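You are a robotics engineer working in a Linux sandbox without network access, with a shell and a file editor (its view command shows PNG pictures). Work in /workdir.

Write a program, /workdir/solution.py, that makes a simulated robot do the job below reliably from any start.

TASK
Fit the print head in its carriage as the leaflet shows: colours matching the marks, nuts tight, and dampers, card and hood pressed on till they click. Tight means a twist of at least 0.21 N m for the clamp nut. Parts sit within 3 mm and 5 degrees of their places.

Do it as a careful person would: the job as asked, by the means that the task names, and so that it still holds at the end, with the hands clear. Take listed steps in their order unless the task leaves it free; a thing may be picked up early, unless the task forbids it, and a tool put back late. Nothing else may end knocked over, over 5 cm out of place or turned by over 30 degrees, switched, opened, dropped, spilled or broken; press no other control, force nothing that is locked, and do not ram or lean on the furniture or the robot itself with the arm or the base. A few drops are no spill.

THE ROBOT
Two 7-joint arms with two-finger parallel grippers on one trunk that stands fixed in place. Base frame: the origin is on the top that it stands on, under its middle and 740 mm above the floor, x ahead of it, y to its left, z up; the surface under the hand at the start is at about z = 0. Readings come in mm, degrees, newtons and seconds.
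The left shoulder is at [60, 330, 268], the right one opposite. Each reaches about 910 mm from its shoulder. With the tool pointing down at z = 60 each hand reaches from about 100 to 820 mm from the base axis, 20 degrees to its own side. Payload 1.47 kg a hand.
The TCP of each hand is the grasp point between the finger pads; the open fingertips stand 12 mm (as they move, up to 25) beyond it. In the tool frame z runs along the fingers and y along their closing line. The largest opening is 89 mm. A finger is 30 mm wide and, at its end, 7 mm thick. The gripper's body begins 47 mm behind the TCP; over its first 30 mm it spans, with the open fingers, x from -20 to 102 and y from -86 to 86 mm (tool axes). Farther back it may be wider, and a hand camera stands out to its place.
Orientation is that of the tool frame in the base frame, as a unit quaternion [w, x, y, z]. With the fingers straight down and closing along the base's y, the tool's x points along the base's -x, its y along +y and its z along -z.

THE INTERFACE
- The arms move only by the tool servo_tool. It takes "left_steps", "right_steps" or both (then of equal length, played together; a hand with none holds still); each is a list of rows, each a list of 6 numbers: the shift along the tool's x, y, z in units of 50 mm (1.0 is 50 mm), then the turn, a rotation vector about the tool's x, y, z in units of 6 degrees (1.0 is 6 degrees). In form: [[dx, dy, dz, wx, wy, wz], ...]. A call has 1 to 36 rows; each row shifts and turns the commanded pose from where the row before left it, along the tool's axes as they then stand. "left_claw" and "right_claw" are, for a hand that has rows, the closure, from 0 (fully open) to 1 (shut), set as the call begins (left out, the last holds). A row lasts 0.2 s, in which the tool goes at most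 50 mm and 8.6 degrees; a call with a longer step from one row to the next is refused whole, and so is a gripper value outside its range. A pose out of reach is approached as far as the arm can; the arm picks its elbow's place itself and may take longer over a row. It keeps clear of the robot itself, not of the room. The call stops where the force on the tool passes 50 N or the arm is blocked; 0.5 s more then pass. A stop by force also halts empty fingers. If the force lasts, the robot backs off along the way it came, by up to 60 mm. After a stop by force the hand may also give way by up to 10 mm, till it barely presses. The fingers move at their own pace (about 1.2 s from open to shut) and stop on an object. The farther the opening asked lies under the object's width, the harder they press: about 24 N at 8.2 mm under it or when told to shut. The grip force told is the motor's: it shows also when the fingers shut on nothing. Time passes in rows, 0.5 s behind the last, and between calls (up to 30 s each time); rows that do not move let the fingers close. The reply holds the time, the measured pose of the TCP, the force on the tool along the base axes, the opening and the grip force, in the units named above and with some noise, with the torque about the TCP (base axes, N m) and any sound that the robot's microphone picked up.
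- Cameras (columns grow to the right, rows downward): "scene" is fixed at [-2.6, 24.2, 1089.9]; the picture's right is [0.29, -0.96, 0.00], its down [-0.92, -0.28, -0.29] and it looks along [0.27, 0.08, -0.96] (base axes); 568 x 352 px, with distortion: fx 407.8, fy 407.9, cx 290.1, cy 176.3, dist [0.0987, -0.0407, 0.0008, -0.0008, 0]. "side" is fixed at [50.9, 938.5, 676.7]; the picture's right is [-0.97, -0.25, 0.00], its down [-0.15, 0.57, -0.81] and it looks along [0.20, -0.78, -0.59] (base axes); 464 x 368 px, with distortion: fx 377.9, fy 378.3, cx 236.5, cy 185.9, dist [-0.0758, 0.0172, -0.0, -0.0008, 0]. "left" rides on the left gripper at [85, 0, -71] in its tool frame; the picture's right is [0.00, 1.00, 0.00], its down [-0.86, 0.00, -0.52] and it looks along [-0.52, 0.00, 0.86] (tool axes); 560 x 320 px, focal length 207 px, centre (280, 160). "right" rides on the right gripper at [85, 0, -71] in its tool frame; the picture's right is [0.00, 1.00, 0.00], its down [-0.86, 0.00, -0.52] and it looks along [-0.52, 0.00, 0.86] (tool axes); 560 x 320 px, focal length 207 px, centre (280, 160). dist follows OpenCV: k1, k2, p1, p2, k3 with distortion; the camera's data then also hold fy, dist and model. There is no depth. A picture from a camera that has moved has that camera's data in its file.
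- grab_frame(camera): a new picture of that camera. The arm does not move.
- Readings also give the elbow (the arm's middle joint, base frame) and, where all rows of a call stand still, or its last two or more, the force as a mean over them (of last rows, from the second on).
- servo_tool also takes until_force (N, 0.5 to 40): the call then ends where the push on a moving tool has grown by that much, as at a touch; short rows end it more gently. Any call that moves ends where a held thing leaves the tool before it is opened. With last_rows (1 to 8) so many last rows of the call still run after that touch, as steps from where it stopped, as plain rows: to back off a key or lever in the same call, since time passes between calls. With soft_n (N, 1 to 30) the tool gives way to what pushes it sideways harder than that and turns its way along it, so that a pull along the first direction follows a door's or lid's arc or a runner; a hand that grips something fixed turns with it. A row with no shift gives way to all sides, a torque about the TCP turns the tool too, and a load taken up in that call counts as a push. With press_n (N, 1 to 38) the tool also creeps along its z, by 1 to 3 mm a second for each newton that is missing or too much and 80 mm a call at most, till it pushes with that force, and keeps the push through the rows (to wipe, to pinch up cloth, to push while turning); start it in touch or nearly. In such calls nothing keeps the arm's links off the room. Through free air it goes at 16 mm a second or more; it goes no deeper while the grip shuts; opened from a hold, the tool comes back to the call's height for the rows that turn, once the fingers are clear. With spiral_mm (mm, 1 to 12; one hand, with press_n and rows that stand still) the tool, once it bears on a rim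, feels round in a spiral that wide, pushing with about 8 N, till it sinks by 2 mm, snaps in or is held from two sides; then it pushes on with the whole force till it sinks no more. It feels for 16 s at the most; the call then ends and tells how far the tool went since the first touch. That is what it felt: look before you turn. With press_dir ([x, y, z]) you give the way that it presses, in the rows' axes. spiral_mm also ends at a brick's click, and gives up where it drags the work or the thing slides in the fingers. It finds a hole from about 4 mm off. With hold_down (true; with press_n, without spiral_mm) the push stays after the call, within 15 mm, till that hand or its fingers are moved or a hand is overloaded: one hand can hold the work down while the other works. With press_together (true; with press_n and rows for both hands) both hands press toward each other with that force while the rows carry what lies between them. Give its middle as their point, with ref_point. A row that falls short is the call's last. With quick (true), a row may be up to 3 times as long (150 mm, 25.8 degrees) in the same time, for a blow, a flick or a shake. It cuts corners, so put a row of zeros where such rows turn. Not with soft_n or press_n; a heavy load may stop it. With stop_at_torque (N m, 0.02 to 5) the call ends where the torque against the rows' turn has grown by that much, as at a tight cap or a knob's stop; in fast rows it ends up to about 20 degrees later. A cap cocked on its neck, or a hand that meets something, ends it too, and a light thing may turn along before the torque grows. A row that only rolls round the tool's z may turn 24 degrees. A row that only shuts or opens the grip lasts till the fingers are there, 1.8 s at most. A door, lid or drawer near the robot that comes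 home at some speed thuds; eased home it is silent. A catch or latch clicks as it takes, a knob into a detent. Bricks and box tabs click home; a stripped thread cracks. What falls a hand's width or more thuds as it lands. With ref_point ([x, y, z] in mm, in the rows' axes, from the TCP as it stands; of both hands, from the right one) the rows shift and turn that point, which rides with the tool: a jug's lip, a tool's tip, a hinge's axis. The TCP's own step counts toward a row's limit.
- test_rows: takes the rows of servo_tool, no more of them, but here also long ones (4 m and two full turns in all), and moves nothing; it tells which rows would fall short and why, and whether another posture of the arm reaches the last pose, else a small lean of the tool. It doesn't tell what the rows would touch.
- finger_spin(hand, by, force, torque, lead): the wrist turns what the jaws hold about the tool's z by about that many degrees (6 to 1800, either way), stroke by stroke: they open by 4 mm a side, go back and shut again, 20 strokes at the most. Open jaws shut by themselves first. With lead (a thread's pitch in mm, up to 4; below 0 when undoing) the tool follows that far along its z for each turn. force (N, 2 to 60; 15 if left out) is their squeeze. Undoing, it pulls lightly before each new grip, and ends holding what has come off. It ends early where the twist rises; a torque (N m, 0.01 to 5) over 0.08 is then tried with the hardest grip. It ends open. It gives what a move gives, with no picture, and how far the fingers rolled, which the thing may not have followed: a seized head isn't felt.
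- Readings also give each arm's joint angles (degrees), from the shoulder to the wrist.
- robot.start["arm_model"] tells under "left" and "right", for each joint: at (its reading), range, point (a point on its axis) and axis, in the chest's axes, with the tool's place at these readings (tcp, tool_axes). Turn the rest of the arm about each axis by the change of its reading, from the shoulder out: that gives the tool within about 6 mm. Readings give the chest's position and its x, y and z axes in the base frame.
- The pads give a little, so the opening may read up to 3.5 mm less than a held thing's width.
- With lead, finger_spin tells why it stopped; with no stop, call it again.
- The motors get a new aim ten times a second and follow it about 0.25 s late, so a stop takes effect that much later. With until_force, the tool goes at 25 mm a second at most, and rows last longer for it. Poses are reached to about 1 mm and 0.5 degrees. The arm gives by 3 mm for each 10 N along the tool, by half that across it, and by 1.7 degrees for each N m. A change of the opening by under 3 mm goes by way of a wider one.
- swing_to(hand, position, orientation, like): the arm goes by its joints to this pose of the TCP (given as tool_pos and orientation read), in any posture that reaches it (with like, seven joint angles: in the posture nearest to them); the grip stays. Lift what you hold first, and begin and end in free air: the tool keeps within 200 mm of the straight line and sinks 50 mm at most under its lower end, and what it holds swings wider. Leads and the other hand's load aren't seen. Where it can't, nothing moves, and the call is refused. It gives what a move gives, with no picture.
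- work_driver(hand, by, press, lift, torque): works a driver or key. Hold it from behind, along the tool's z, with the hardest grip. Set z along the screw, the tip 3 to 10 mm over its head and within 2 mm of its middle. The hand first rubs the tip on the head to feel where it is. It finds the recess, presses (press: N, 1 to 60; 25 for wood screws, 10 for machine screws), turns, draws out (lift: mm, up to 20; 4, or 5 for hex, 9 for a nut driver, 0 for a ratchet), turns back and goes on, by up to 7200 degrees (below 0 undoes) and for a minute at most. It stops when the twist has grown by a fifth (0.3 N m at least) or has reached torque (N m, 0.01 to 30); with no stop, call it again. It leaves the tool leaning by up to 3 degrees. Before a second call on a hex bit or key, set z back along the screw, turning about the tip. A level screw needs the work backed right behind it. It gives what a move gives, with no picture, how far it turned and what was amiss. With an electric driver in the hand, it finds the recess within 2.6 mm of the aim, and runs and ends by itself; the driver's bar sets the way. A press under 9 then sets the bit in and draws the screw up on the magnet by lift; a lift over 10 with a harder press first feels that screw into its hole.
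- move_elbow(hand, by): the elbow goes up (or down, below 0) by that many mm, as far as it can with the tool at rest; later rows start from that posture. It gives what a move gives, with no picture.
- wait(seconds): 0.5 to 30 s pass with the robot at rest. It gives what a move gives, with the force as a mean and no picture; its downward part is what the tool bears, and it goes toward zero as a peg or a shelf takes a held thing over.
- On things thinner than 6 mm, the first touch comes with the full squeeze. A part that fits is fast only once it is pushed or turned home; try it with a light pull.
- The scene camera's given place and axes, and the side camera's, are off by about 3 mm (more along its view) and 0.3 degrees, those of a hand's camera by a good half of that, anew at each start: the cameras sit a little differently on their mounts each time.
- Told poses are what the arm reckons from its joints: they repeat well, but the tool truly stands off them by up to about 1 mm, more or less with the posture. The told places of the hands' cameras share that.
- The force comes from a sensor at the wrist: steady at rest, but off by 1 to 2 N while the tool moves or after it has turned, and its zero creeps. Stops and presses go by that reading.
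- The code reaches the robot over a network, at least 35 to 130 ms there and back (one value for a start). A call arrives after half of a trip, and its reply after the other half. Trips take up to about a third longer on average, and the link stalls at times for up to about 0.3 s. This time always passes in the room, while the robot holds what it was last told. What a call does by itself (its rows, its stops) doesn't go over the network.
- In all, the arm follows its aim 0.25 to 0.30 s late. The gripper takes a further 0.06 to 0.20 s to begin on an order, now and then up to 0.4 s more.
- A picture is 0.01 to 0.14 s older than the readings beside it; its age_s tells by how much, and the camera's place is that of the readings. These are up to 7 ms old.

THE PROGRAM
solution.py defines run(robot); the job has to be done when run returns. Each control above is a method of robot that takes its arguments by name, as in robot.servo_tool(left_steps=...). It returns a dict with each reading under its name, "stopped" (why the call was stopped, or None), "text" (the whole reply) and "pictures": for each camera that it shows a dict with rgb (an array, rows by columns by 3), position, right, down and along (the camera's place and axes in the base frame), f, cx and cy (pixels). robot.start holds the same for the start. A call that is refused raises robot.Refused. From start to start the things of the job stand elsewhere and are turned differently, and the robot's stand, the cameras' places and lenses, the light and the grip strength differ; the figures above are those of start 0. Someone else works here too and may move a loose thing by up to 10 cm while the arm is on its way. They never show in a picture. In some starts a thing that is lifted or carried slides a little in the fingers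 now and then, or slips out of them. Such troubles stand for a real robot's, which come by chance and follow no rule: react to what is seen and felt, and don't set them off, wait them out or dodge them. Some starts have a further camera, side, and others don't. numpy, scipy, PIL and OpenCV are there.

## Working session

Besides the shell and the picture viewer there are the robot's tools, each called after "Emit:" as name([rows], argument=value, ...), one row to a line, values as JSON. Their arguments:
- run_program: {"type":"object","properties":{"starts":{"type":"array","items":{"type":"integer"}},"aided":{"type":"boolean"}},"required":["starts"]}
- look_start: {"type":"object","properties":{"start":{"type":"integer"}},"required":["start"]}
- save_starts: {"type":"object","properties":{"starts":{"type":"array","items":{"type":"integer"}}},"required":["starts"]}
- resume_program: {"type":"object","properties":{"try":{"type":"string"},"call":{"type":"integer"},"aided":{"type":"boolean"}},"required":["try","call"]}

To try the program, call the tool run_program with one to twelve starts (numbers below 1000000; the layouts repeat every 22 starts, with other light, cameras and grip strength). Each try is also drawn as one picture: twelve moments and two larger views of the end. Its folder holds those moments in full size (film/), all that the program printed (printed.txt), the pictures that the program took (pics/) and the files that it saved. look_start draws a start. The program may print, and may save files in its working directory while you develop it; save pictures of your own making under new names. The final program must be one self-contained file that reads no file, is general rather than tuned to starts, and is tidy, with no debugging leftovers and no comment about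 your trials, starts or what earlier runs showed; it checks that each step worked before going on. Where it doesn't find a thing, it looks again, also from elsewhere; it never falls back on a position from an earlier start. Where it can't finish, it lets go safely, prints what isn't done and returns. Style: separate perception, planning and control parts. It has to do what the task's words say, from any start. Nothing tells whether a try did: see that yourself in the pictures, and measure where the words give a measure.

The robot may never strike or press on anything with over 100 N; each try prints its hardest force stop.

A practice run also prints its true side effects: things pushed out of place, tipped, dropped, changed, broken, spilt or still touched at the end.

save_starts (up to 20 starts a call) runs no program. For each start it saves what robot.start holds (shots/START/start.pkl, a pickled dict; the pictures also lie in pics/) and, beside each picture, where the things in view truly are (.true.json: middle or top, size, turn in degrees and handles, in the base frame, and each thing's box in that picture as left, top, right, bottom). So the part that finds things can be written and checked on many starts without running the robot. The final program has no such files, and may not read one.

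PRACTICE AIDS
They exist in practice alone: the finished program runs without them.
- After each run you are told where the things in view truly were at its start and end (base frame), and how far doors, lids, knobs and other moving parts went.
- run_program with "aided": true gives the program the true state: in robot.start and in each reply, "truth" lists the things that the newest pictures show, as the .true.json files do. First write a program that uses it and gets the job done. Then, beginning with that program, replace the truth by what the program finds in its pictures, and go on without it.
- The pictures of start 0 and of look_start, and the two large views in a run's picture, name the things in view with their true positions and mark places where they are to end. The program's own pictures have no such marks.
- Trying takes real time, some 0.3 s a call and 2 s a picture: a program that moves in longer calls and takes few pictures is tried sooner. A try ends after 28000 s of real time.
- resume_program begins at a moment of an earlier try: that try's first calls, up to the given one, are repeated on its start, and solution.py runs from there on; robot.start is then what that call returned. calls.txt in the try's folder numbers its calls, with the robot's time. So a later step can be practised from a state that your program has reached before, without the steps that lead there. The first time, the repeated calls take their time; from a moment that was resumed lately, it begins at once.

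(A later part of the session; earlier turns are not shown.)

```bash
cd /workdir && ls . src dev runs && wc -l src/* && cat dev/mk.sh dev/trace.py dev/quick.py
```

```text
.:
__pycache__
dev
pics
runs
shots
solution.py
src
start0
v

dev:
aimerr.py
base0.py
collect.py
e1.py
e2.py
e3.py
e3v.py
e4.py
e5.py
ed.py
fake.py
fitshape.py
lay.py
lib.py
meas.py
mk.sh
mont.py
pics.py
quick.py
replay.py
t1.py
t2.py
t3.py
trace.py
x_keepout.py

runs:
003_start0
004_start0
005_start16
006_start0
006_start1
006_start11
006_start13
006_start15
006_start16
006_start17
006_start2
006_start4
006_start6
006_start7
006_start8
007_start21
007_start3
008_start1
008_start16
008_start21
008_start3
009_start3

src:
00_head.py
10_shape.py
12_things.py
14_robot.py
20_view.py
22_search.py
24_examine.py
26_scene.py
30_space.py
32_plan.py
40_control.py
42_hand.py
50_job.py
   106 src/00_head.py
   174 src/10_shape.py
    97 src/12_things.py
   118 src/14_robot.py
   280 src/20_view.py
   183 src/22_search.py
   175 src/24_examine.py
    62 src/26_scene.py
   159 src/30_space.py
   237 src/32_plan.py
   159 src/40_control.py
   183 src/42_hand.py
   106 src/50_job.py
  2039 total
cd /workdir; cat src/*.py > /tmp/final.py; cat /tmp/final.py "$@" > solution.py; python3 -m py_compile solution.py && wc -l solution.py


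# ---- development tracing (not part of the final program) ----
import pickle as _pk, time as _tm, traceback as _tb, io as _io
np.set_printoptions(precision=1,suppress=True,linewidth=200)
_LOG=[]; _DEPTH=[0]; _ECHO=[False]
def _say(*a):
    s=' '*_DEPTH[0]+' '.join(str(x) for x in a); _LOG.append(s)
    if _ECHO[0]: print(s)
def _v(a,n=1): return '('+','.join(f'{x:.{n}f}' for x in np.ravel(a))+')'
def _f(x):
    if isinstance(x,Finding): return f'{_f(x.body)} L{x.likeness:.2f} S{x.support:.2f} M{merit_of(x):.2f}'
    if isinstance(x,Body): return f'{_v(middle_of(x))}y{yaw_of(x.pose):.1f}t{tilt_of(x.pose):.1f}'
    if isinstance(x,Plan): return f'plan[{x.name} {x.arm.name} c{x.cost:.1f} lean{lean_of(x.pick.tool):.0f}/{lean_of(x.put.tool):.0f} g{_v(place_of(x.grasp.pose))} op{x.pick.opening:.0f}/{x.put.opening:.0f}]'
    if isinstance(x,np.ndarray): return _v(place_of(x))+_v(turn_of(turn(Z*-round(yaw_of(x)/90)*90)@x@(turn(X*180) if x[2,2]<0 else np.eye(4)))) if x.shape==(4,4) else _v(x) if x.size<8 else '~'
    if isinstance(x,Arm): return x.name
    if type(x) is tuple: return ' '.join(_f(e) for e in x)
    return str(x) if x is None or isinstance(x,(str,bool,np.bool_)) else f'{x:.2f}' if isinstance(x,(int,float,np.floating)) else ''
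def _wrap(owner,name,enter=False,args=True):
    fn=owner.get(name) if isinstance(owner,dict) else getattr(owner,name,None)
    if fn is None: return
    def w(*a,**k):
        head=name+' '+(' '.join(_f(x) for x in a if isinstance(x,str)) if args else ''); t=_tm.process_time()
        if enter: _say('>',head); _DEPTH[0]+=1
        try: r=fn(*a,**k)
        except Exception as e:
            if not getattr(e,'_told',0): e._told=1; _say('!!',name,type(e).__name__,e)
            raise
        finally: _DEPTH[0]-=enter
        t=_tm.process_time()-t
        if not enter or r is not None: _say('=',head,_f(r),f'[{t:.0f}s]' if t>2 else '')
        return r
    owner.__setitem__(name,w) if isinstance(owner,dict) else setattr(owner,name,w)
for _n in 'survey search locate fit'.split(): _wrap(Job,_n,True)
for _n in 'take set_down insert finish put_back'.split(): _wrap(Carry,_n,True)
for _n in 'line_up tighten click_home bring'.split(): _wrap(Carry,_n)
for _n in 'advance'.split(): _wrap(Job,_n)
for _n in 'next_move'.split(): _wrap(Planner,_n)
for _n in 'carriage_in follow slid sits'.split(): _wrap(Eyes,_n)
_mv=Carry.move
def _move(s,*a,**k):
    r=_mv(s,*a,**k); _LOG[-1]+=f' H={s.height:.1f} held{_f(s.held)}'; return r
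Carry.move=_move
_tr=Pilot.travel
def _travel(s,*a,**k):
    try: _tr(s,*a,**k)
    except Mishap as e: e._told=1; _say('!! travel',e); raise
Pilot.travel=_travel
for _n in 'find_anywhere examine judged calibrate'.split(): _wrap(globals(),_n)
class _Rec:
    def __init__(s,robot): s.r=robot; s.start=robot.start; s.Refused=robot.Refused; s.calls=[]
    def __getattr__(s,name):
        def call(**k):
            n=len(s.calls)+1
            try: r=getattr(s.r,name)(**k)
            except s.Refused as e: s.calls.append((name,k,str(e))); _say(f'#{n}',name,'REFUSED',e); raise
            s.calls.append((name,k,r)); h=k.get('hand') or ('left' if 'left_steps' in k else 'right')
            if name=='wait' and 'sound' not in r['text']: pass
            elif name=='grab_frame': _say(f'#{n} pic',k['camera'])
            elif name=='test_rows': 'every row' in r['text'] or _say(f'#{n} test',r['text'][:200])
            else:
                ex=[l.replace('the force on the tool changed by as much as was asked','TOUCH').replace("; the commanded pose now lies on the row's line, as far along as the tool got",'').replace('the commanded pose is now the measured one','cm') for l in r['text'].split('\n') if l and not l.startswith(('left_','right_','chest','clock','left joints','right joints'))]
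                o={a:round(b,2) for a,b in k.items() if isinstance(b,(int,float))}
                _say(f"#{n} {name[:5]} {h[0]} {o or ''} t{r['clock']:.0f} p{_v(r[h+'_tool_pos'])} F{_v(r[h+'_ft_force'])} op{r[h+'_opening']}",('q'+_v(r[h+'_joint angles'],0)+(' OFF'+_v(k['like'],0) if np.abs(np.subtract(k['like'],r[h+'_joint angles'])).max()>8 else '')) if name=='swing_to' else '',*ex)
            return r
        return call
_run=run
def run(robot):
    rec=_Rec(robot); t=_tm.time()
    try: _run(rec)
    except BaseException as e:
        _say(_tb.format_exc()); print('EXC',repr(e)[:150])
    print('mishaps',sum('!!' in l for l in _LOG),'real',round(_tm.time()-t),'cpu',round(_tm.process_time()))
    open('trace.txt','w').write('\n'.join(_LOG)+'\n'); _pk.dump((robot.start,rec.calls),open('rec.pkl','wb'))
ATTEMPTS=4
```

```bash
cd /workdir && cat src/00_head.py src/10_shape.py src/12_things.py src/14_robot.py
```

```text
"""Fits a print head in its carriage: head, clamp frame, nuts, dampers, driver card, hood.

The file has five parts: geometry, shapes of the things, perception, planning and control;
the job itself comes last. Lengths are in mm, angles in degrees, poses are 4 x 4 matrices.
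"""
import contextlib
import functools
import heapq
import itertools
import math
from collections import namedtuple

import cv2
import numpy as np
from scipy.ndimage import distance_transform_edt
from scipy.spatial.transform import Rotation

# ======================================================================================
# Geometry
# ======================================================================================

X, Y, Z = np.eye(3)


def unit(v):
    return v / np.linalg.norm(v, axis=-1, keepdims=True)


def norm(v):
    return float(np.linalg.norm(v))


def shift(x=0.0, y=0.0, z=0.0):
    pose = np.eye(4)
    pose[:3, 3] = x, y, z
    return pose


def turn(rotation_vector):
    pose = np.eye(4)
    pose[:3, :3] = cv2.Rodrigues(np.radians(np.asarray(rotation_vector, float)))[0]
    return pose


def flat_pose(x, y, yaw=0.0, z=0.0):
    return shift(x, y, z) @ turn(Z * yaw)


def inverse(pose):
    result = np.eye(4)
    result[:3, :3] = pose[:3, :3].T
    result[:3, 3] = -pose[:3, :3].T @ pose[:3, 3]
    return result


def apply(pose, points):
    return np.asarray(points, float) @ pose[:3, :3].T + pose[:3, 3]


def place_of(pose):
    return pose[:3, 3]


def turn_of(pose):
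    return Rotation.from_matrix(pose[:3, :3]).as_rotvec(degrees=True)


def yaw_of(pose):
    return math.degrees(math.atan2(pose[1, 0], pose[0, 0]))


def angle_between(a, b):
    return math.degrees(math.atan2(norm(np.cross(a, b)), float(np.dot(a, b))))


def turn_onto(a, b):
    """The shortest turn that takes direction a to direction b."""
    axis = np.cross(a, b)
    if norm(axis) < 1e-9:
        axis = np.cross(a, X if abs(a[0]) < 0.9 else Y)
    return turn(unit(axis) * angle_between(a, b))


def about(point, rotation):
    return shift(*point) @ rotation @ shift(*-np.asarray(point, float))


def wrap(angle, period=360.0):
    return (angle + period / 2) % period - period / 2


def box_corners(low, high):
    return np.array(list(itertools.product(*zip(low, high))), float)



def nudge(values):
    """The pose for a shift and a rotation vector."""
    return shift(*values[:3]) @ turn(values[3:6])


def flat_poses(places, yaws):
    poses = np.tile(np.eye(4), (len(places), 1, 1))
    poses[:, :3, :3] = Rotation.from_rotvec(np.outer(yaws, Z), degrees=True).as_matrix()
    poses[:, :2, 3] = places[:, :2]
    return poses

# ======================================================================================
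# Shapes
# ======================================================================================

Solid = namedtuple("Solid", "low high paint axis")
Body = namedtuple("Body", "shape pose")


def block(size_x, size_y, bottom, top, paint, x=0.0, y=0.0, axis=None):
    return Solid((x - size_x / 2, y - size_y / 2, bottom), (x + size_x / 2, y + size_y / 2, top), paint, axis)


def rod(diameter, bottom, top, paint, x=0.0, y=0.0):
    return block(diameter, diameter, bottom, top, paint, x, y, axis=2)


def ring(outer, inner, bottom, top, paint):
    wall_x, wall_y = (outer[0] - inner[0]) / 2, (outer[1] - inner[1]) / 2
    return [solid for side in (-1, 1) for solid in (
        block(outer[0], wall_y, bottom, top, paint, y=side * (outer[1] - wall_y) / 2),
        block(wall_x, outer[1], bottom, top, paint, x=side * (outer[0] - wall_x) / 2))]


# Colours of upward faces in a picture that is scaled so that the bench has its own colour.
PAINTS = {
    "bench": (190, 175, 148), "dark": (62, 62, 64), "black": (50, 49, 48), "steel": (185, 183, 178),
    "cream": (212, 205, 185), "grey": (140, 142, 145), "red": (178, 48, 35), "orange": (218, 115, 52),
    "cyan": (55, 150, 205), "magenta": (205, 70, 135), "yellow": (222, 190, 55), "white": (218, 215, 208),
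    "green": (62, 135, 78), "brass": (175, 135, 45), "glass": (155, 150, 143), "slate": (108, 122, 135),
    "label": (208, 203, 192), "paper": (200, 196, 186), "print": (95, 85, 80), "any": (128, 128, 128),
}
# Darkest and brightest shade, sheen, and warmth of the shade, for the paints that have little colour.
LIGHTING = {
    "bench": (0.5, 1.08, 0, 0.2), "dark": (0.4, 1.1, 45, 1), "black": (0.4, 1, 70, 1), "steel": (0.55, 1.4, 10, 1),
    "cream": (0.8, 1.25, 10, 1), "grey": (0.55, 1.15, 20, 1.3), "white": (0.65, 1.2, 10, 1.1),
    "glass": (0.7, 1.2, 15, 1), "label": (0.6, 1.2, 10, 1.6), "paper": (0.75, 1.25, 10, 1), "slate": (0.6, 1.2, 25, 0.6),
}
PAINT = {name: index for index, name in enumerate(PAINTS)}
GLOSSY, DARK = [PAINT["steel"], PAINT["brass"]], [PAINT["black"], PAINT["dark"], PAINT["grey"]]
PALETTE = np.array(list(PAINTS.values()), np.float32)


class Shape:
    """A rigid thing made of painted blocks and rods that are square to its own axes."""

    def __init__(self, solids):
        self.solids = solids
        self.lows = np.array([s.low for s in solids], float)
        self.highs = np.array([s.high for s in solids], float)
        self.centres, self.halves = (self.lows + self.highs) / 2, (self.highs - self.lows) / 2
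        self.radial = np.array([np.zeros(3) if s.axis is None else 1 - np.eye(3)[s.axis] for s in solids])
        self.paints = np.array([PAINT[s.paint] for s in solids])
        self.low, self.high = self.lows.min(0), self.highs.max(0)
        self.middle = (self.low + self.high) / 2
        self.corners = box_corners(self.low, self.high)
        self.hulls = [self._hull(s) for s in solids]
        self.points = np.vstack(self.hulls)
        self._edges = {}

    @staticmethod
    def _circle(solid, count):
        """Unit vectors round a rod's axis, with that axis and the rod's radius."""
        a, b, axis = np.roll(np.eye(3), 2 - solid.axis, axis=0)
        angles = (np.arange(count)[:, None] + 0.5) * 2 * np.pi / count
        return a * np.cos(angles) + b * np.sin(angles), axis, a @ np.subtract(solid.high, solid.low) / 2

    @staticmethod
    def _ends(solid):
        ends = np.tile(np.add(solid.low, solid.high) / 2, (2, 1))
        ends[:, solid.axis] = solid.low[solid.axis], solid.high[solid.axis]
        return ends

    def _hull(self, solid):
        if solid.axis is None:
            return box_corners(solid.low, solid.high)
        spokes, _, radius = self._circle(solid, 16)
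        return np.vstack([end + radius * spokes for end in self._ends(solid)])

    @staticmethod
    def _line(a, b, spacing):
        count = max(1, round(norm(b - a) / spacing))
        return a + np.outer((np.arange(count) + 0.5) / count, b - a), np.tile(unit(b - a), (count, 1))

    def _fixed_edges(self, spacing):
        pieces = []
        for solid in self.solids:
            if solid.axis is None:
                corners = box_corners(solid.low, solid.high)
                pieces += [self._line(corners[i], corners[i | bit], spacing) for i in range(8) for bit in (1, 2, 4)
                           if not i & bit and norm(corners[i] - corners[i | bit]) > spacing]
            else:
                count = max(6, round(2 * np.pi * self._circle(solid, 1)[2] / spacing))
                spokes, axis, radius = self._circle(solid, count)
                pieces += [(end + radius * spokes, np.cross(axis, spokes)) for end in self._ends(solid)]
        return np.vstack([p for p, _ in pieces]), np.vstack([t for _, t in pieces])

    def edges(self, eye, spacing):
        """Points on all edges and outlines as seen from the eye, with the edges' directions."""
        if spacing not in self._edges:
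            self._edges[spacing] = self._fixed_edges(spacing)
        pieces = [self._edges[spacing]]
        for solid in self.solids:
            if solid.axis is not None and solid.high[solid.axis] - solid.low[solid.axis] > spacing:
                (a, b), (_, axis, radius) = self._ends(solid), self._circle(solid, 1)
                aside = np.cross(axis, eye - a)
                if norm(aside) > radius:
                    share = radius / norm(aside)
                    for sign in (-1, 1):
                        spoke = share * np.cross(unit(aside), axis) + sign * math.sqrt(1 - share ** 2) * unit(aside)
                        pieces.append(self._line(a + radius * spoke, b + radius * spoke, spacing))
        return np.vstack([p for p, _ in pieces]), np.vstack([t for _, t in pieces])

    def skin(self):
        """Spots all over the surface: their places, normals, areas and paints."""
        spacing, spots = norm(self.high - self.low) ** 0.75 / 5.5, []
        for solid, low, high, paint in zip(self.solids, self.lows, self.highs, self.paints):
            counts = np.maximum(np.round((high - low) / spacing), 1)
            cell, middle = (high - low) / counts, (low + high) / 2
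            ticks = [low[k] + cell[k] * (np.arange(counts[k]) + 0.5) for k in range(3)]
            for k, side in itertools.product(range(3) if solid.axis is None else [solid.axis], (-1, 1)):
                for place in itertools.product(*ticks[:k], [high[k] if side > 0 else low[k]], *ticks[k + 1:]):
                    if solid.axis is None or norm(np.delete((place - middle) / (high - low), k)) < 0.5:
                        spots.append((place, side * np.eye(3)[k], cell.prod() / cell[k], paint))
            if solid.axis is not None:
                spokes, axis, radius = self._circle(solid, max(4, round(3 * counts[solid.axis - 1])))
                area = 2 * np.pi * radius / len(spokes) * cell[solid.axis]
                spots += [(middle + radius * spoke + (tick - middle[solid.axis]) * axis, spoke, area, paint)
                          for spoke in spokes for tick in ticks[solid.axis]]
        places, normals, areas, paints = (np.array(column) for column in zip(*spots))
        bare = ~self.contains(places + 0.05 * normals) & (areas > 0.08 * spacing ** 2)
        return places[bare].astype(np.float32), normals[bare].astype(np.float32), areas[bare], paints[bare]

    def contains(self, points):
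        offsets = (points[:, None] - self.centres) / self.halves
        return ((np.abs(offsets).max(2) < 1) & (np.linalg.norm(offsets * self.radial, axis=2) < 1)).any(1)

    def cast(self, eye, rays):
        """For each unit ray: the distance to the first opaque face, its paint and normal, and that to glass."""
        count = len(rays)
        depth, glass = np.full(count, np.inf), np.full(count, np.inf)
        paint, normal = np.zeros(count, int), np.zeros((count, 3))
        slopes = 1 / np.where(np.abs(rays) < 1e-9, 1e-9, rays)
        a, b = (self.low - eye) * slopes, (self.high - eye) * slopes
        near = np.flatnonzero(np.maximum(a, b).min(1) >= np.maximum(np.minimum(a, b).max(1), 0))
        rays, slopes = rays[near], slopes[near].T
        for solid, low, high, colour in zip(self.solids, self.lows, self.highs, self.paints) if len(near) else ():
            a, b = (low - eye)[:, None] * slopes, (high - eye)[:, None] * slopes
            entries, leave = np.minimum(a, b), np.maximum(a, b).min(0)
            enter = entries.max(0)
            hit = np.flatnonzero((leave > enter) & (enter > 0))
            if not len(hit):
                continue
            enter, ray = enter[hit], rays[hit]
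            face = -np.eye(3)[entries[:, hit].argmax(0)] * np.sign(ray)
            if solid.axis is not None:
                radial = 1 - np.eye(3)[solid.axis]
                offset, flat, radius = (eye - (low + high) / 2) * radial, ray * radial, (high - low) @ radial / 4
                square, half = np.maximum((flat * flat).sum(1), 1e-12), flat @ offset
                inside = half ** 2 - square * (offset @ offset - radius ** 2)
                root = np.sqrt(np.maximum(inside, 0))
                first, second = (-half - root) / square, (root - half) / square
                face = np.where((first > enter)[:, None], (offset + flat * first[:, None]) / radius, face)
                enter = np.maximum(first, enter)
                enter[(inside <= 0) | (enter >= np.minimum(second, leave[hit]))] = np.inf
            index = near[hit]
            if colour == PAINT["glass"]:
                glass[index] = np.minimum(glass[index], enter)
            else:
                closer = enter < depth[index]
                depth[index[closer]], paint[index[closer]], normal[index[closer]] = enter[closer], colour, face[closer]
        return depth, paint, normal, glass


INKS = ("black", "cyan", "magenta", "yellow", "white")
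INK_X = {ink: 22.0 * (index - 2) for index, ink in enumerate(INKS)}
STUD_X = 85.0


def damper_shape(ink):
    return Shape([block(13.5, 29.5, 0, 35, ink), rod(7.5, 35, 39.7, "brass"), block(13.9, 17, 14, 31, "label", axis=0)])


# Every thing has its origin under its middle, on the surface that it stands on.
SHAPES = {
    "carriage": Shape([
        block(248, 128, 0, 3.5, "steel", y=15), block(208, 115, 3.5, 16, "dark", y=15.7),
        *ring((143.5, 55.3), (135.6, 47.8), 16, 25, "dark"),
        *[solid for side in (-1, 1) for solid in (
            rod(22, 16, 40, "dark", x=side * STUD_X), rod(6, 40, 55, "steel", x=side * STUD_X),
            rod(3.6, 16, 23, "brass", x=side * 14, y=58))],
        block(54.4, 18.4, 16, 16.1, "cream", y=58),
        *[block(16, 10, 16, 16.1, ink, x=INK_X[ink], y=-35) for ink in INKS[1:]]]),
    "head": Shape([
        block(132, 44, 0, 24, "grey"),
        *[block(13.5, 28, 24, 24.1, ink, x=INK_X[ink]) for ink in INKS],
        *[rod(4.4, 24, 33, "steel", x=INK_X[ink]) for ink in INKS],
        *[block(3, 28, 24, 28, "grey", x=x) for x in (-33, -11, 11, 33)]]),
    "frame": Shape([
        *ring((132, 56), (108, 36), 0, 7.5, "red"), *ring((113.5, 41.5), (108, 36), 7.5, 12.7, "red"),
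        *[block(33, 28, 0, 7.5, "red", x=side * 82.5) for side in (-1, 1)],
        *[rod(7, -0.1, 7.6, "dark", x=side * STUD_X) for side in (-1, 1)]]),
    "nut": Shape([rod(27, 8.5, 19.3, "orange"), rod(17, 0, 8.5, "brass")]),
    **{ink: damper_shape(ink) for ink in INKS},
    "card": Shape([
        block(50, 14, 0, 10, "green"), block(50, 2, 10, 30, "green"), block(50, 12, 30, 46, "green"),
        *[block(10, 4.5, 15, 26, "black", x=x) for x in (-15, 0, 15)]]),
    "hood": Shape([*ring((121, 49), (115, 43), 0, 7, "black"), block(120.8, 48.8, 7, 38, "glass")]),
    "peg board": Shape([block(220, 56, 0, 8, "slate"), *[rod(3.6, 8, 16, "slate", x=42 * k) for k in range(-2, 3)]]),
    "leaflet": Shape([
        *[block(10, 240, -1, 0, "paper", x=x, y=120) for x in (-204, -67, 67, 204)],
        *[block(420, 9, -1, 0, "paper", y=y) for y in (5, 292)],
        *[block(60, 22, -1, 0, "print", x=x, y=y) for x in (-134, 0, 134) for y in (38, 120, 210)]]),
}
LEAFLET_LEAN = 62.0
LEAFLET_STAND = Shape([block(430, 305, -120, 2, "any", y=149)])
WALL = Shape([block(4000, 400, 0, 1500, "any", y=200)])

# The ways in which a thing may lie, as turns from upright.
UPRIGHT, UPSIDE_DOWN = [(0, 0, 0)], [(180, 0, 0)]
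ON_SIDE, ON_OTHER_SIDE, ON_END, ON_OTHER_END = [(90, 0, 0)], [(-90, 0, 0)], [(0, 90, 0)], [(0, -90, 0)]

Kind = namedtuple("Kind", "paints width lies")
KINDS = {
    "carriage": Kind(["dark"], 150, UPRIGHT),
    "peg board": Kind(["slate"], 130, UPRIGHT),
    "frame": Kind(["red"], 130, UPRIGHT + UPSIDE_DOWN),
    "head": Kind(["grey", "cyan", "magenta", "yellow"], 80, UPRIGHT + ON_SIDE + ON_OTHER_SIDE),
    "hood": Kind(["glass", "black"], 80, UPRIGHT + ON_SIDE + UPSIDE_DOWN),
    "card": Kind(["green"], 40, UPRIGHT + ON_SIDE + ON_END + UPSIDE_DOWN),
    "nut": Kind(["orange"], 28, UPRIGHT + UPSIDE_DOWN + ON_SIDE + [(37.5, 0, 0)]),
    **{ink: Kind([ink], 28, UPRIGHT + ON_SIDE + ON_END) for ink in (*INKS[1:4], "black", "white")},
}

# Where each part goes in the carriage, in the leaflet's order; how far above that it first meets its rim or pin;
# and how far above that it may still stand when it has gone in but is not yet pressed or turned home.
Seat = namedtuple("Seat", "pose entry catch")
SEATS = {
    "head": Seat(shift(z=16), 9, 2), "frame": Seat(shift(z=40), 15, 2),
    "nut 1": Seat(shift(-STUD_X, 0, 48), 7, 9), "nut 2": Seat(shift(STUD_X, 0, 48), 7, 9),
    **{ink: Seat(shift(INK_X[ink], 0, 40), 9, 5.5) for ink in INKS},
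    "card": Seat(shift(0, 58, 16), 7, 4.5), "hood": Seat(shift(z=48), 5, 3.5),
}


def kind_of(name):
    return name.rstrip(" 12")


def symmetries_of(name):
    """The turns that leave a part as it is."""
    return [turn(Z * yaw) for yaw in range(0, 360, {"head": 360, "nut": 30}.get(kind_of(name), 180))]


def resting(shape, lie):
    """The pose of a shape that lies on the bench in this way, with its middle over the origin."""
    pose = turn(lie)
    return shift(*-apply(pose, shape.middle)[:2], -apply(pose, shape.points)[:, 2].min()) @ pose


def middle_of(body):
    return apply(body.pose, body.shape.middle)


def lowest_of(body):
    return apply(body.pose, body.shape.points)[:, 2].min()


def tilt_of(pose):
    return angle_between(pose[:3, 2], Z)


# The arms, from the shoulder out: the way to each joint from the one before, and its axis.
JOINTS = (((0, 0, 0), Z), ((0, 0, 0), Y), ((0, 0, 293), Z), ((52.5, 0, 0), Y),
          ((-77.5, 0, 342.5), Z), ((0, 0, 0), Y), ((-76, 0, 246.8), Z))
# Shoulder and elbow angles that hold the hand high, from well out to close in.
FOLDS = ((-10, 108), (-35, 132), (-52, 143), (-68, 152))
WIDEST = 88.9
CAMERA_PLACE, CAMERA_AIM = np.array([85.0, 0, -71]), unit(np.array([-0.52, 0, 0.86]))


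def casing(*spans):
    return Shape([Solid(span[0:6:2], span[1:6:2], "any", span[6]) for span in spans])


ARM_FOOT = casing((-64, 64, -64, 64, -268, -256, 2), (-48, 48, -48, 48, -256, -100, 2), (-100, -40, -30, 30, -260, -205, None))
FOOT_GUARD = casing((-95, 95, -95, 95, -268, -220, 2))  # The robot lets no finger come nearer to a foot.
ARM_LINKS = (
    casing((-47, 47, -47, 47, -110, 0, 2), (-50, 50, -62, 52, -50, 50, 1)),
    casing((-49, 49, -118, -60, -49, 49, 1), (-46, 46, -116, -60, 0, 115, None), (-44, 44, -85, 44, 75, 185, None)),
    casing((-44, 44, -44, 44, -110, -40, 2), (-30, 95, -44, 62, -70, 42, None)),
    casing((-85, 44, 52, 108, -44, 100, None), (-119, -30, -42, 90, 55, 175, None)),
    casing((-42, 42, -42, 42, -175, -100, 2), (-36, 36, 0, 85, -130, -60, None), (-38, 38, 40, 92, -70, 38, None)),
    casing((-40, 40, -44, 44, -40, 40, 1), (-116, -10, -41, 41, -40, 62, None)))
POLE = (
    Body(Shape([rod(104, 0, 80, "any"), block(196, 60, 72, 118, "any", x=-16)]), np.eye(4)),
    Body(Shape([rod(40, 0, 700, "any"), block(130, 130, 680, 830, "any", x=25)]), shift(z=100) @ turn(Y * -14.6)))


def fingertip(opening):
    """How far the fingertips stand beyond the TCP."""
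    return np.sqrt(55 ** 2 - ((opening - 17.9) / 2) ** 2) - 30


@functools.lru_cache(maxsize=None)
def fingers_shape(opening):
    tip = fingertip(opening)
    return Shape([block(width, thickness, tip - top, tip - bottom, "any", y=side * (opening + thickness) / 2)
                  for width, thickness, bottom, top in ((30, 7, 0, 12), (31, 13, 12, 38), (31, 28, 38, 57))
                  for side in (-1, 1)])


@functools.lru_cache(maxsize=None)
def palm_shape(opening):
    tip = fingertip(opening)
    return Shape([
        block(30, min(opening + 100, 174), tip - 95, tip - 57, "any"), block(56, 106, -85, -45, "any"),
        block(76, 106, -186, -85, "any"), block(26, 50, -122, -81, "any", x=-47),
        block(36, 28, -102, -65, "any", x=93), block(44, 10, -130, -88, "any", x=58)])


def hand_bodies(tool, opening):
    return [Body(fingers_shape(round(opening)), tool), Body(palm_shape(round(opening)), tool)]


class Linkage:
    """The kinematics of one arm."""

    def __init__(self, model, chest):
        self.shoulder = np.add(model["point"][0], chest)
        self.signs = np.array([round(model["axis"][0][2]) if axis is Z else 1 for _, axis in JOINTS])
        self.limits = np.array(model["range"], float).T

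    def frames(self, posture):
        """The frames of the six links and that of the tool."""
        frames = [shift(*self.shoulder)]
        for (way, axis), angle in zip(JOINTS, self.signs * posture + [0, 0, 0, 0, 0, 0, 180]):
            step = turn(axis * angle)
            step[:3, 3] = way
            frames.append(frames[-1] @ step)
        return frames[1:]

    def tool(self, posture):
        return self.frames(posture)[-1]

    def heading(self, posture):
        x, y, _ = place_of(self.frames(posture)[4]) - self.shoulder
        return min(max(math.degrees(math.atan2(y, x)), -170), 170)

    def drawn_up(self, heading, fold, roll):
        return np.array([self.signs[0] * heading, fold[0], 0, fold[1], 0, 180 - sum(fold), roll], float)

    def bodies(self, posture, opening):
        """Foot, six links, fingers and palm."""
        frames = self.frames(posture)
        return [Body(ARM_FOOT, shift(*self.shoulder)), *map(Body, ARM_LINKS, frames), *hand_bodies(frames[-1], opening)]

    def postures(self, tool):
        """The postures that give this tool pose, the easiest first, and how awkward each is."""
        def turns(axis, angles):
            return Rotation.from_rotvec(np.outer(angles, axis)).as_matrix()

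        upper, fore = np.add(JOINTS[2][0], JOINTS[3][0]), np.array(JOINTS[4][0])
        roll = np.tile(np.radians(np.arange(-172, 173, 4.0)), 2)
        branch = np.repeat([1, -1], len(roll) // 2)
        axes = tool[:3, :3] @ turns(Z, np.pi - roll)
        wrist = place_of(tool) - self.shoulder - axes @ JOINTS[6][0]
        stretch = ((wrist ** 2).sum(1) - upper @ upper - fore @ fore) / (2 * norm(upper) * norm(fore))
        elbow = np.arccos(np.clip(stretch, -1, 1)) + math.radians(angle_between(upper, fore))
        seen_by_forearm = turns(Y, -elbow) @ upper + fore
        x, y, z = np.einsum("nij,ni->jn", axes, wrist)
        share = seen_by_forearm[:, 2] / np.hypot(x, z)
        bend = np.arctan2(-x, z) + branch * np.arccos(np.clip(share, -1, 1))
        side = np.sign(seen_by_forearm[:, 0])
        twist = np.arctan2(-y * side, (x * np.cos(bend) + z * np.sin(bend)) * side)
        arm = axes @ turns(Y, -bend) @ turns(Z, -twist) @ turns(Y, -elbow)
        lean = np.where(arm[:, 2, 0] > 0, -1, 1)
        angles = np.column_stack([
            np.arctan2(lean * arm[:, 1, 2], lean * arm[:, 0, 2]), lean * np.arccos(np.clip(arm[:, 2, 2], -1, 1)),
            np.arctan2(lean * arm[:, 2, 1], -lean * arm[:, 2, 0]), elbow, twist, bend, roll])
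        postures = wrap(np.degrees(angles) - [0, 0, 0, 90, 0, 0, 0]) + [0, 0, 0, 90, 0, 0, 0]
        postures *= self.signs
        room = np.minimum(postures - self.limits[0], self.limits[1] - postures).min(1)
        awkward = (np.abs(postures[:, 2]) / 60 + 3 * np.abs(arm[:, 2, 1]) + np.abs(postures[:, 4]) / 60
                   + np.maximum(20 - room, 0) / 8 + np.maximum(stretch - 0.85, 0) * 20)
        order = np.flatnonzero((np.abs(stretch) < 0.985) & (np.abs(share) < 1) & (room > 3) & (arm[:, 2, 2] > -0.1))
        order = order[np.argsort(awkward[order])]
        return postures[order], awkward[order]
```

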